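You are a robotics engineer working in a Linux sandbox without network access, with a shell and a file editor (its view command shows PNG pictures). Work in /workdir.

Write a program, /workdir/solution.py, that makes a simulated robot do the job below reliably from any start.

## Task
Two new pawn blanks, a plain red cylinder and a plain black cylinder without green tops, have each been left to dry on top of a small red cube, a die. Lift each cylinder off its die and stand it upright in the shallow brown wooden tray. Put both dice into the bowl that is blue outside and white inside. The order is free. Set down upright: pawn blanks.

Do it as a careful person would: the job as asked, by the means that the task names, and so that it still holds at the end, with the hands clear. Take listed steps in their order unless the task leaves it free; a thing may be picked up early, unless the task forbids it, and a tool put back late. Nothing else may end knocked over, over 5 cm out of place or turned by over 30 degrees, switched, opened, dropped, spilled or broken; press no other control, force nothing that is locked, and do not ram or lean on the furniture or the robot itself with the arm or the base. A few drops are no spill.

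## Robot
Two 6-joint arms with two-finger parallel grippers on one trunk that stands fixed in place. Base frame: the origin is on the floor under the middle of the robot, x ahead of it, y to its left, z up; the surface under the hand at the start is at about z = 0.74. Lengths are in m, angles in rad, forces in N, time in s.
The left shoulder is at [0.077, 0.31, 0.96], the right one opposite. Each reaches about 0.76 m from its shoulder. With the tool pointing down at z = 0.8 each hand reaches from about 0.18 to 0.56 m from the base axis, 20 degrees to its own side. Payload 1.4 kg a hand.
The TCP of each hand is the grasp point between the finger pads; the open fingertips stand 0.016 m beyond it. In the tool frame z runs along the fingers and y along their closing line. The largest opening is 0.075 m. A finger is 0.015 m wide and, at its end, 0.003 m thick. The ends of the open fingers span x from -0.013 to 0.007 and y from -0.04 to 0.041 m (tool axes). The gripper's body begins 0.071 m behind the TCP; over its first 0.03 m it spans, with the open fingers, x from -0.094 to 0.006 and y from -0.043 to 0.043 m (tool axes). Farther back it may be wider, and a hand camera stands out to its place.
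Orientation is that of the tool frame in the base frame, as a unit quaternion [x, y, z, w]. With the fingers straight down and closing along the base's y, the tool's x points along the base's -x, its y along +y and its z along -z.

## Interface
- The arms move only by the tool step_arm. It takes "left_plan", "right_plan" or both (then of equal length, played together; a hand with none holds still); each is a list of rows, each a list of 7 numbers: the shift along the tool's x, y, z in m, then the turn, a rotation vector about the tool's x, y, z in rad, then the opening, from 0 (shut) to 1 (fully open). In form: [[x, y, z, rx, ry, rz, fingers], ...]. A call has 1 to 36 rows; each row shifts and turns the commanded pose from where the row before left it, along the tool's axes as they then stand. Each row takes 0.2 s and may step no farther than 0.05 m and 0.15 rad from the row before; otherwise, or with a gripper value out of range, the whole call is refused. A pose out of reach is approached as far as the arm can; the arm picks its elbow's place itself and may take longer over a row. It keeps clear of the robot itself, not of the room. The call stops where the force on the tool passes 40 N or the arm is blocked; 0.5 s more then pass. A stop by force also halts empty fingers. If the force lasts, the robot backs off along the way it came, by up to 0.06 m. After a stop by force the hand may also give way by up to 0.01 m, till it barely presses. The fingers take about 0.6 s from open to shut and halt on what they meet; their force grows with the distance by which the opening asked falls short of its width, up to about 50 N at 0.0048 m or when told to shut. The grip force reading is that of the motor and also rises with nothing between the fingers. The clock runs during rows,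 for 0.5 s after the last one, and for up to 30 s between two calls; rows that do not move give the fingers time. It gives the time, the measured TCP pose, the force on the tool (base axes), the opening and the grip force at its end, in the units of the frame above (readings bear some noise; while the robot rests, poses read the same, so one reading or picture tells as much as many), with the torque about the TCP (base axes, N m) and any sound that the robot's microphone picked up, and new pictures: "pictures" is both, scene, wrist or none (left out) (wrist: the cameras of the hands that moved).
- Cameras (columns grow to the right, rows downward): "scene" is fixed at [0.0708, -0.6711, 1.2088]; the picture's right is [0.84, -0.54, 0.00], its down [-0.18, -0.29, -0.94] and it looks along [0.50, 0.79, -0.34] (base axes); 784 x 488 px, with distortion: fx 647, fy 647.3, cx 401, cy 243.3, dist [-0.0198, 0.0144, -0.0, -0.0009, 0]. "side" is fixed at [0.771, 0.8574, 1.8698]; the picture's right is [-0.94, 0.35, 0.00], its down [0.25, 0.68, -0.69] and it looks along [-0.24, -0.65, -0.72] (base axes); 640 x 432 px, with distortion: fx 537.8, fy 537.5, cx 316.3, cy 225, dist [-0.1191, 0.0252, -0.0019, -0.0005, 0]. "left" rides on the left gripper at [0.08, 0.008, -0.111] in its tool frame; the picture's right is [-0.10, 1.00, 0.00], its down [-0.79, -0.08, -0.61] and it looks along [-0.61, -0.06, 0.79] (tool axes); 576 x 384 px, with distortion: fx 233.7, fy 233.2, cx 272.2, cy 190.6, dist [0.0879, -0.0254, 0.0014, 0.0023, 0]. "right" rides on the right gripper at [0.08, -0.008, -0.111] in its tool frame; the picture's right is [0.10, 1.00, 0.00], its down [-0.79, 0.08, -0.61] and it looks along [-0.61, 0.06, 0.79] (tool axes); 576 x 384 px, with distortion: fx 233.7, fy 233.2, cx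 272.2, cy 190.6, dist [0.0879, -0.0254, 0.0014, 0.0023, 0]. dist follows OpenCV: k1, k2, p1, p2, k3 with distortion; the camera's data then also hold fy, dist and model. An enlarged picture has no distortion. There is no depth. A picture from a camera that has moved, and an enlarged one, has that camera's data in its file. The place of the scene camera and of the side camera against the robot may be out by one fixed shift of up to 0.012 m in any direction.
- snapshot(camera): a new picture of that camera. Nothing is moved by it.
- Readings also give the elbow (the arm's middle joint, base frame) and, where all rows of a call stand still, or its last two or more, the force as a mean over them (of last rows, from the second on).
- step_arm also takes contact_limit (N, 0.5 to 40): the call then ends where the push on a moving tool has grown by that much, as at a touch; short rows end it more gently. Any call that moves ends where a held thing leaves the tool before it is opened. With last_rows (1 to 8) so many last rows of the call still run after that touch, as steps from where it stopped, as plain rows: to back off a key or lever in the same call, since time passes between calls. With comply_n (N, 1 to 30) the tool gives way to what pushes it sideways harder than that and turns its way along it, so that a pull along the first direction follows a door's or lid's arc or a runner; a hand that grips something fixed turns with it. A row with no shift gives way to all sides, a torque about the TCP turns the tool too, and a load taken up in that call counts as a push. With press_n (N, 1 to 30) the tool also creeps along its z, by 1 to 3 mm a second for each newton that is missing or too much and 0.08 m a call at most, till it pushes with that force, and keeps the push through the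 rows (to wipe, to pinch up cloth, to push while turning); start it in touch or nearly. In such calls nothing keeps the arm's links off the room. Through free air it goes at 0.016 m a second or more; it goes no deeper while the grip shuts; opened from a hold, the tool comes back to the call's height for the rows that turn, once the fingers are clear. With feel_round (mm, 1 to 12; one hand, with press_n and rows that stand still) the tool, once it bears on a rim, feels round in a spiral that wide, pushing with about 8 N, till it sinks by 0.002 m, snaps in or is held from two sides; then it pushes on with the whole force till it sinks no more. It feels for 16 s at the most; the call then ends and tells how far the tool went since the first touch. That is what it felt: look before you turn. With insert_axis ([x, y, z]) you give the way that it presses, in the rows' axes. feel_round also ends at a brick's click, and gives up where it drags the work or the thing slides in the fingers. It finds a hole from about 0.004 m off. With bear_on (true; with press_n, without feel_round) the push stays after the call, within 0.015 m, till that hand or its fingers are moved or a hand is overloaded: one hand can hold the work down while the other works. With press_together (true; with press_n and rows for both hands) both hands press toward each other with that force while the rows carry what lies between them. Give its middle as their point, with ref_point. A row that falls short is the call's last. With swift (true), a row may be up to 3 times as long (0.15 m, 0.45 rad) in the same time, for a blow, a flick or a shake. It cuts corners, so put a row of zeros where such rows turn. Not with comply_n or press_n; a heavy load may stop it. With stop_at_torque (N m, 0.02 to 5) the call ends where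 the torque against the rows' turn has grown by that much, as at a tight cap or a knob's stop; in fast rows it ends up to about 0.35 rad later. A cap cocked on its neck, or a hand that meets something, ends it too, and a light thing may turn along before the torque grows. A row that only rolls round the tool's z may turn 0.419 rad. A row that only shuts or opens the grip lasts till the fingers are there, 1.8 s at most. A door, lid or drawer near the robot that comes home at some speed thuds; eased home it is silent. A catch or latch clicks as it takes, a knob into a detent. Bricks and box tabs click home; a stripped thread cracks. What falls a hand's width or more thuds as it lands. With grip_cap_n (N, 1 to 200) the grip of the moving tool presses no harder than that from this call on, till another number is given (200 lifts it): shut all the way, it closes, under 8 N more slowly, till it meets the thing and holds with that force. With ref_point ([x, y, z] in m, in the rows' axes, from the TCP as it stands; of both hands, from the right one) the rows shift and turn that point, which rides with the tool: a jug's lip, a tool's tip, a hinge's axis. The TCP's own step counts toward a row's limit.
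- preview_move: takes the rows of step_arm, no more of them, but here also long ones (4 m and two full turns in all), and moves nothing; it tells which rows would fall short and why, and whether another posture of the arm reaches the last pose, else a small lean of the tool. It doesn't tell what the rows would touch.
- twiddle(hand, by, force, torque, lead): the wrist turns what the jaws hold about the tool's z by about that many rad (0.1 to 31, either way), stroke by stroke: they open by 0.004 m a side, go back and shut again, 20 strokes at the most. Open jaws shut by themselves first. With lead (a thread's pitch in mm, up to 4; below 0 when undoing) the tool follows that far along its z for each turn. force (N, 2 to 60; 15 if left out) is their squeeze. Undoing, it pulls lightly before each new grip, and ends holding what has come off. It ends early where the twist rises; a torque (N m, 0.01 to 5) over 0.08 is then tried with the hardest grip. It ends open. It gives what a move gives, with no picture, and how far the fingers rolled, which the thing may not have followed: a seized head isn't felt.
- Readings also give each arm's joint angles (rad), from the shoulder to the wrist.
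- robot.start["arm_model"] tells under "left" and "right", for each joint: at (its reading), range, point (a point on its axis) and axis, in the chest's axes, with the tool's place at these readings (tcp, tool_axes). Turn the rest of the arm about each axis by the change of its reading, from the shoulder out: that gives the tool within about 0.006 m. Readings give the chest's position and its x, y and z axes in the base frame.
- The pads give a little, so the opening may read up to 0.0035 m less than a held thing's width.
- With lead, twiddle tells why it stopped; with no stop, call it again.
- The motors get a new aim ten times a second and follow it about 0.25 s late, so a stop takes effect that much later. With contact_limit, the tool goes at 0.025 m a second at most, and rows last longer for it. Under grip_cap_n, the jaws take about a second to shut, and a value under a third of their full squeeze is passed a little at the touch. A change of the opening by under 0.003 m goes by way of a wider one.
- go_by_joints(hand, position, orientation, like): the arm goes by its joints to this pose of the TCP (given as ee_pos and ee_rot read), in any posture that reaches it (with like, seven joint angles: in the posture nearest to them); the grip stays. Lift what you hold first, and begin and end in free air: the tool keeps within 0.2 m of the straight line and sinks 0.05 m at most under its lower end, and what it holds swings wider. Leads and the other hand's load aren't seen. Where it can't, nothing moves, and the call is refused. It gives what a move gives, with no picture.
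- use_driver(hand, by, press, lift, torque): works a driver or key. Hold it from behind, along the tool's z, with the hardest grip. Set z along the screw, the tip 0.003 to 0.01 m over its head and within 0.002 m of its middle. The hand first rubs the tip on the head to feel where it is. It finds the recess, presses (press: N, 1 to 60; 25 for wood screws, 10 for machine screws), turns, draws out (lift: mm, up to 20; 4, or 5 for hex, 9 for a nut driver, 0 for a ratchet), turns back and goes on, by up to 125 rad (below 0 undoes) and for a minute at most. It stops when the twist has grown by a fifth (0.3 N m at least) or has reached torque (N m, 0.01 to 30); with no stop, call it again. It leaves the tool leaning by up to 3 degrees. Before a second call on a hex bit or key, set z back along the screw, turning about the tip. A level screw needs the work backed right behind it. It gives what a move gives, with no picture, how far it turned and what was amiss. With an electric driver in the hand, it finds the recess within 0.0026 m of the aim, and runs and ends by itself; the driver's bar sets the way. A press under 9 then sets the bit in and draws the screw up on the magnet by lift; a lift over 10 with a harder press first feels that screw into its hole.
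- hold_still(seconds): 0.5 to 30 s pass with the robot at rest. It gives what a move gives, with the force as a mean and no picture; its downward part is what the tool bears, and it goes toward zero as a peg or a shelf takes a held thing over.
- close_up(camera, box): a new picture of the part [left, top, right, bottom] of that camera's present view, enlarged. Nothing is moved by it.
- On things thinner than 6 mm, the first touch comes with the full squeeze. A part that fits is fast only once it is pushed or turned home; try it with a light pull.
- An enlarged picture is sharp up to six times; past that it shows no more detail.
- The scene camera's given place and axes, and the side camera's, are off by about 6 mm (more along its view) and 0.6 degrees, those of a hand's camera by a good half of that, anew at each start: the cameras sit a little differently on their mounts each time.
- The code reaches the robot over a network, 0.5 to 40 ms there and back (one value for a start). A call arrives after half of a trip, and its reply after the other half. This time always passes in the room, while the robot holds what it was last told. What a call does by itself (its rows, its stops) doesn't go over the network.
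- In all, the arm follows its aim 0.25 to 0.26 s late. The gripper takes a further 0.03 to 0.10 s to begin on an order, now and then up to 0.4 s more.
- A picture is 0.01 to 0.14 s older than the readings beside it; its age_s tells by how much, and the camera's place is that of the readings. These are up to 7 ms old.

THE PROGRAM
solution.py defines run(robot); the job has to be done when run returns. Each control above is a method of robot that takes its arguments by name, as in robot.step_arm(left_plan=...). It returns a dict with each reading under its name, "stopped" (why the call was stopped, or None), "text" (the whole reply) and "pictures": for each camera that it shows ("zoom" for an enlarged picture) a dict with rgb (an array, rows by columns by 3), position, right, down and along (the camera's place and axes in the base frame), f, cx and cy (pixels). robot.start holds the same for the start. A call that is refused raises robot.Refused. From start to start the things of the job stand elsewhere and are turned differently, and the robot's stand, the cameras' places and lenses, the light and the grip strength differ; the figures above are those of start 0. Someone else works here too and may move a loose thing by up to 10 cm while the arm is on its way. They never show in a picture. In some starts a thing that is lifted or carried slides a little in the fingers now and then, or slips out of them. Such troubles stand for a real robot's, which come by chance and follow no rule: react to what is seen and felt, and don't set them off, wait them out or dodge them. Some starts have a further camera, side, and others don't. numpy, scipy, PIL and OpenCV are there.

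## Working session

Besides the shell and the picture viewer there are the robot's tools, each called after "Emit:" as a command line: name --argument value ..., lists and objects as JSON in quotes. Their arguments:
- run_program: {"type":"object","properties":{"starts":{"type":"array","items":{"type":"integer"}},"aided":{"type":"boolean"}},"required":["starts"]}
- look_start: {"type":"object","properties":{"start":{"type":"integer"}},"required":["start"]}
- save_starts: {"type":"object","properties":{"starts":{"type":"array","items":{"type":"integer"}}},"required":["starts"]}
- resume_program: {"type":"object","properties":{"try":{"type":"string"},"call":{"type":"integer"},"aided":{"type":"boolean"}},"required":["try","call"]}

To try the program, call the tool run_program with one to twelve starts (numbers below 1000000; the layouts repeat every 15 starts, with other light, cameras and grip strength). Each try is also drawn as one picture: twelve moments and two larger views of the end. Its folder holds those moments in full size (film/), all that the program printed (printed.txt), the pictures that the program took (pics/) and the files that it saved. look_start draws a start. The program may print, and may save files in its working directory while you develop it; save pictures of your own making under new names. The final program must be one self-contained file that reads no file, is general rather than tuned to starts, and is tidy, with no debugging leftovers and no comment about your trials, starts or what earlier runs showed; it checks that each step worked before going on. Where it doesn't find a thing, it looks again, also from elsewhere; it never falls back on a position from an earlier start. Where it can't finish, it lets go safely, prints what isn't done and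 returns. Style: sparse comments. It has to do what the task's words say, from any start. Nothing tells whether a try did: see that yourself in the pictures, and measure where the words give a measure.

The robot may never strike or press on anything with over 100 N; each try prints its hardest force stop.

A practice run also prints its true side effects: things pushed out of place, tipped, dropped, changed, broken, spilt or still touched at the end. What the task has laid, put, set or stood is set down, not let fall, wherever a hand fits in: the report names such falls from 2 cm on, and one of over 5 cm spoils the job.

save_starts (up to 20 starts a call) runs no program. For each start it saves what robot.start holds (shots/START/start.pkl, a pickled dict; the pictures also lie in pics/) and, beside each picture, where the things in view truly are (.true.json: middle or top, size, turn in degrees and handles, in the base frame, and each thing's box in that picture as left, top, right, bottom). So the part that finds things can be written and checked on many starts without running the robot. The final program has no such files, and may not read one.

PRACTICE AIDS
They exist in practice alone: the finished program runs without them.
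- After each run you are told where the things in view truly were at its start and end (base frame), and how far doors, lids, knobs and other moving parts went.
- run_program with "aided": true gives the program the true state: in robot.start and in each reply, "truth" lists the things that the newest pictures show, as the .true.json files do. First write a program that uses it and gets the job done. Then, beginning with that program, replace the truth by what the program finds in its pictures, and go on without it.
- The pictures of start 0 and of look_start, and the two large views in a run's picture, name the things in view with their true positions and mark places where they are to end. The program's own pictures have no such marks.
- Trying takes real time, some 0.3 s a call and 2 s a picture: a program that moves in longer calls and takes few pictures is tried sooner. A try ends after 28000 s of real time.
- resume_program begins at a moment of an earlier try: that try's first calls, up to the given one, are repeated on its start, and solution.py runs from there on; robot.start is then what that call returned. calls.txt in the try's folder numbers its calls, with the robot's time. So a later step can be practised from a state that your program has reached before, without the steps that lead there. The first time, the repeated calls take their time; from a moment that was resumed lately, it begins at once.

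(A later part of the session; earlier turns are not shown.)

View /workdir/runs/027_start314/film.png

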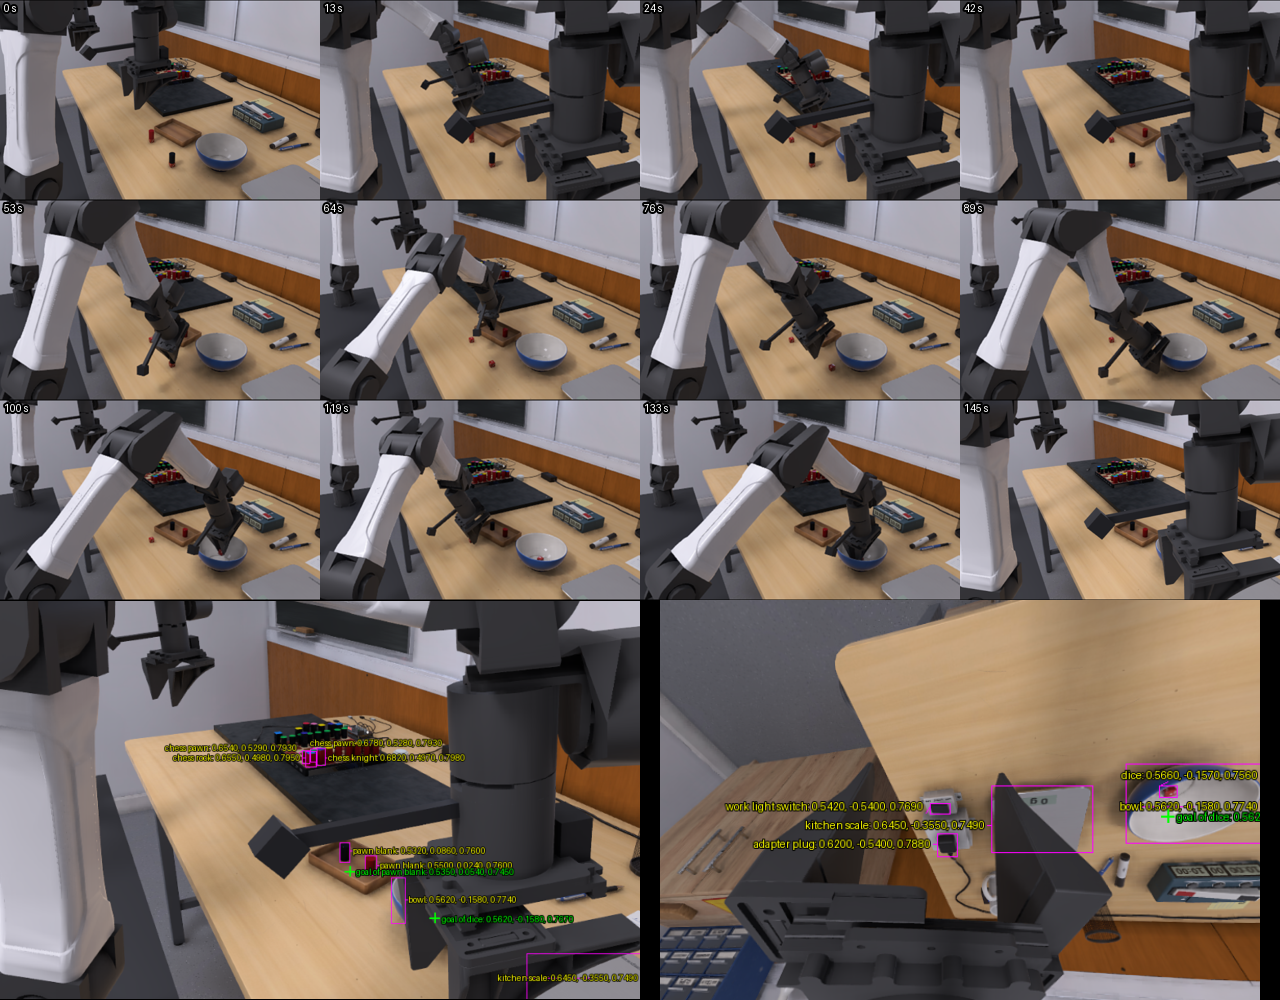

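View /workdir/runs/027_start308/film.png

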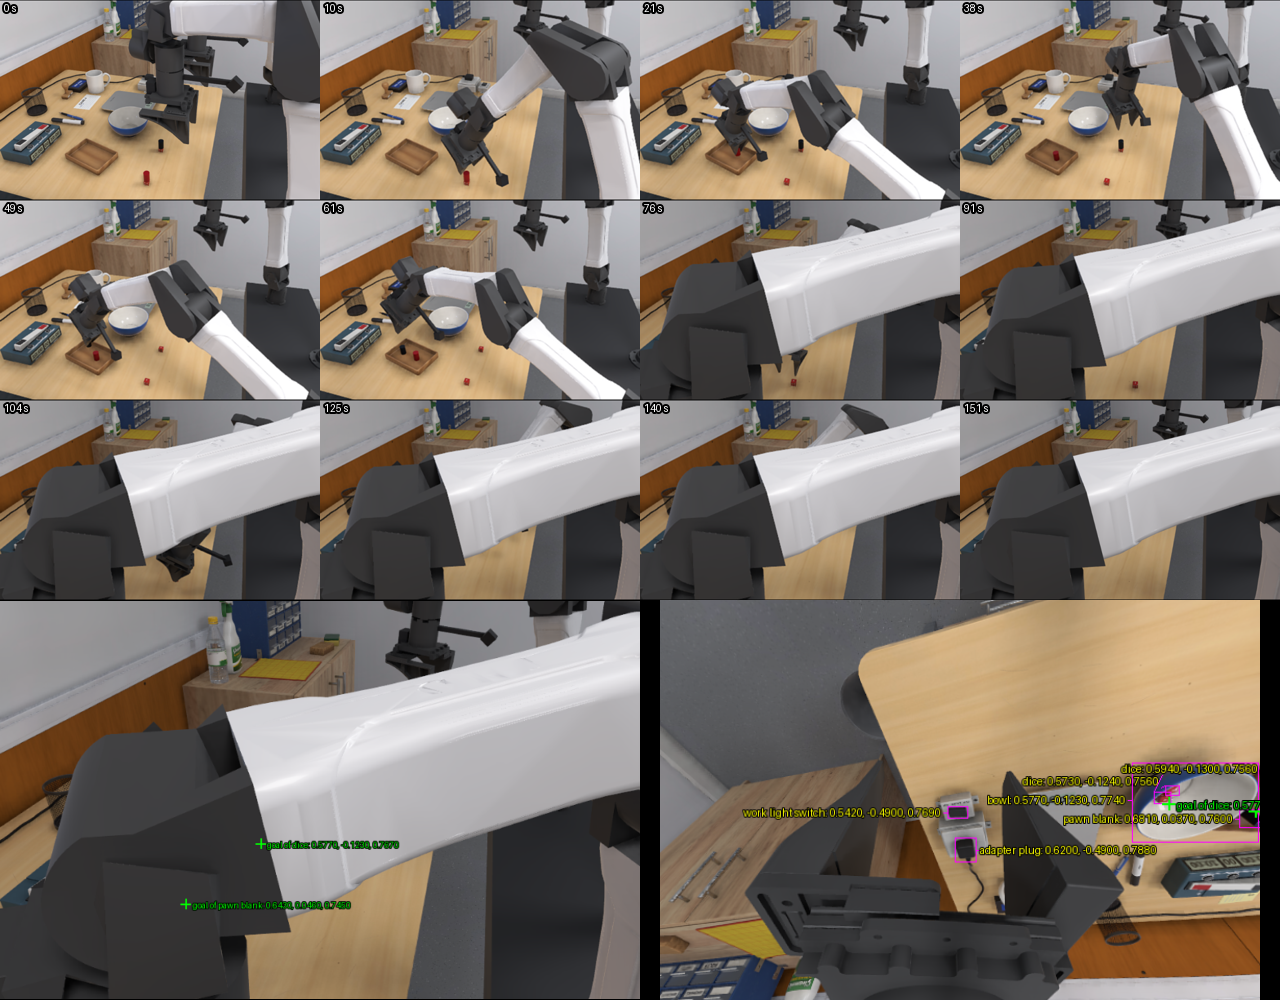

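View /workdir/runs/027_start301/film.png

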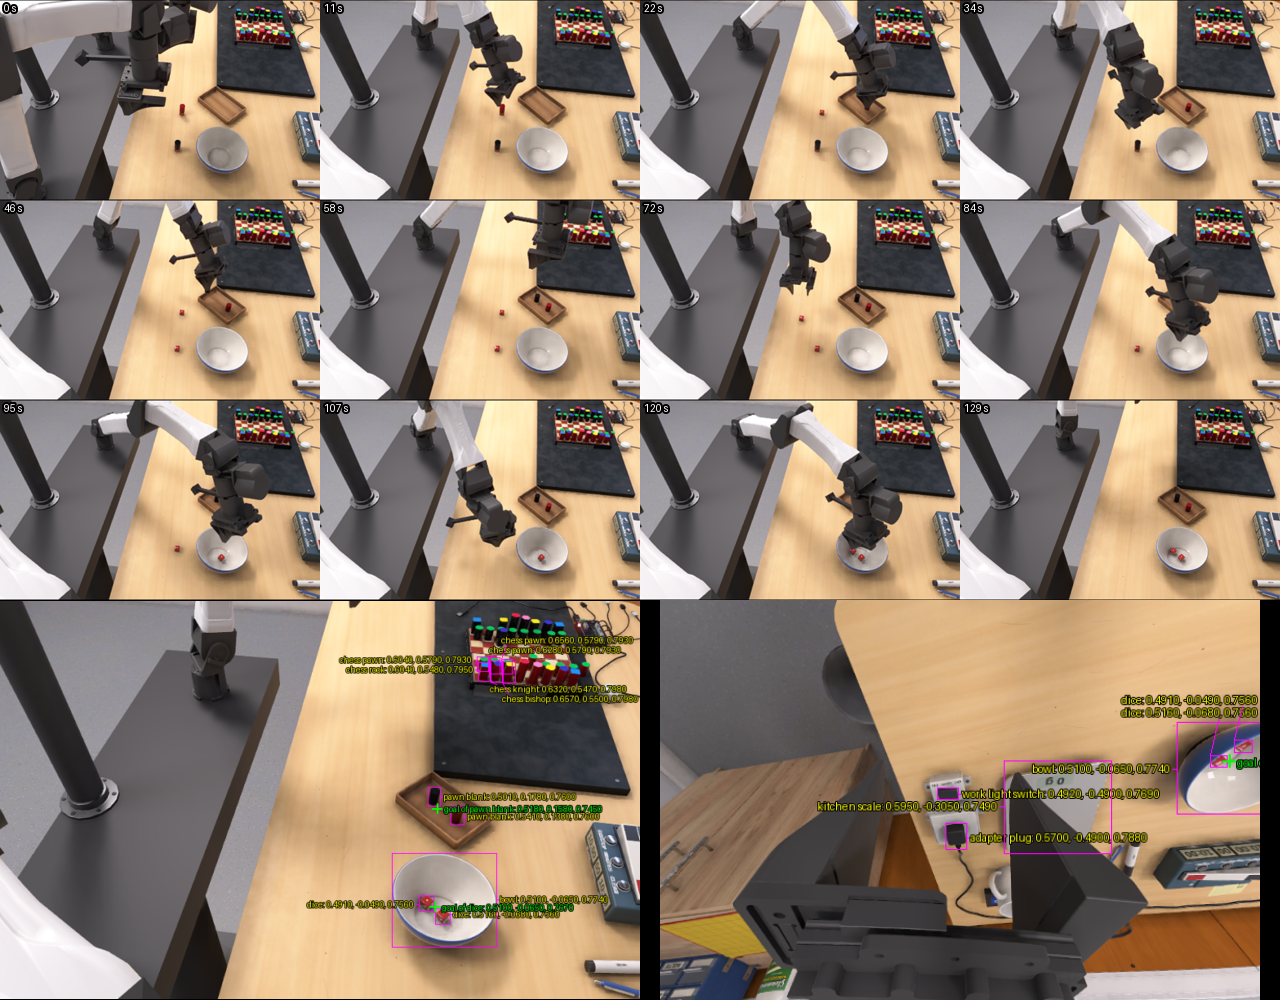

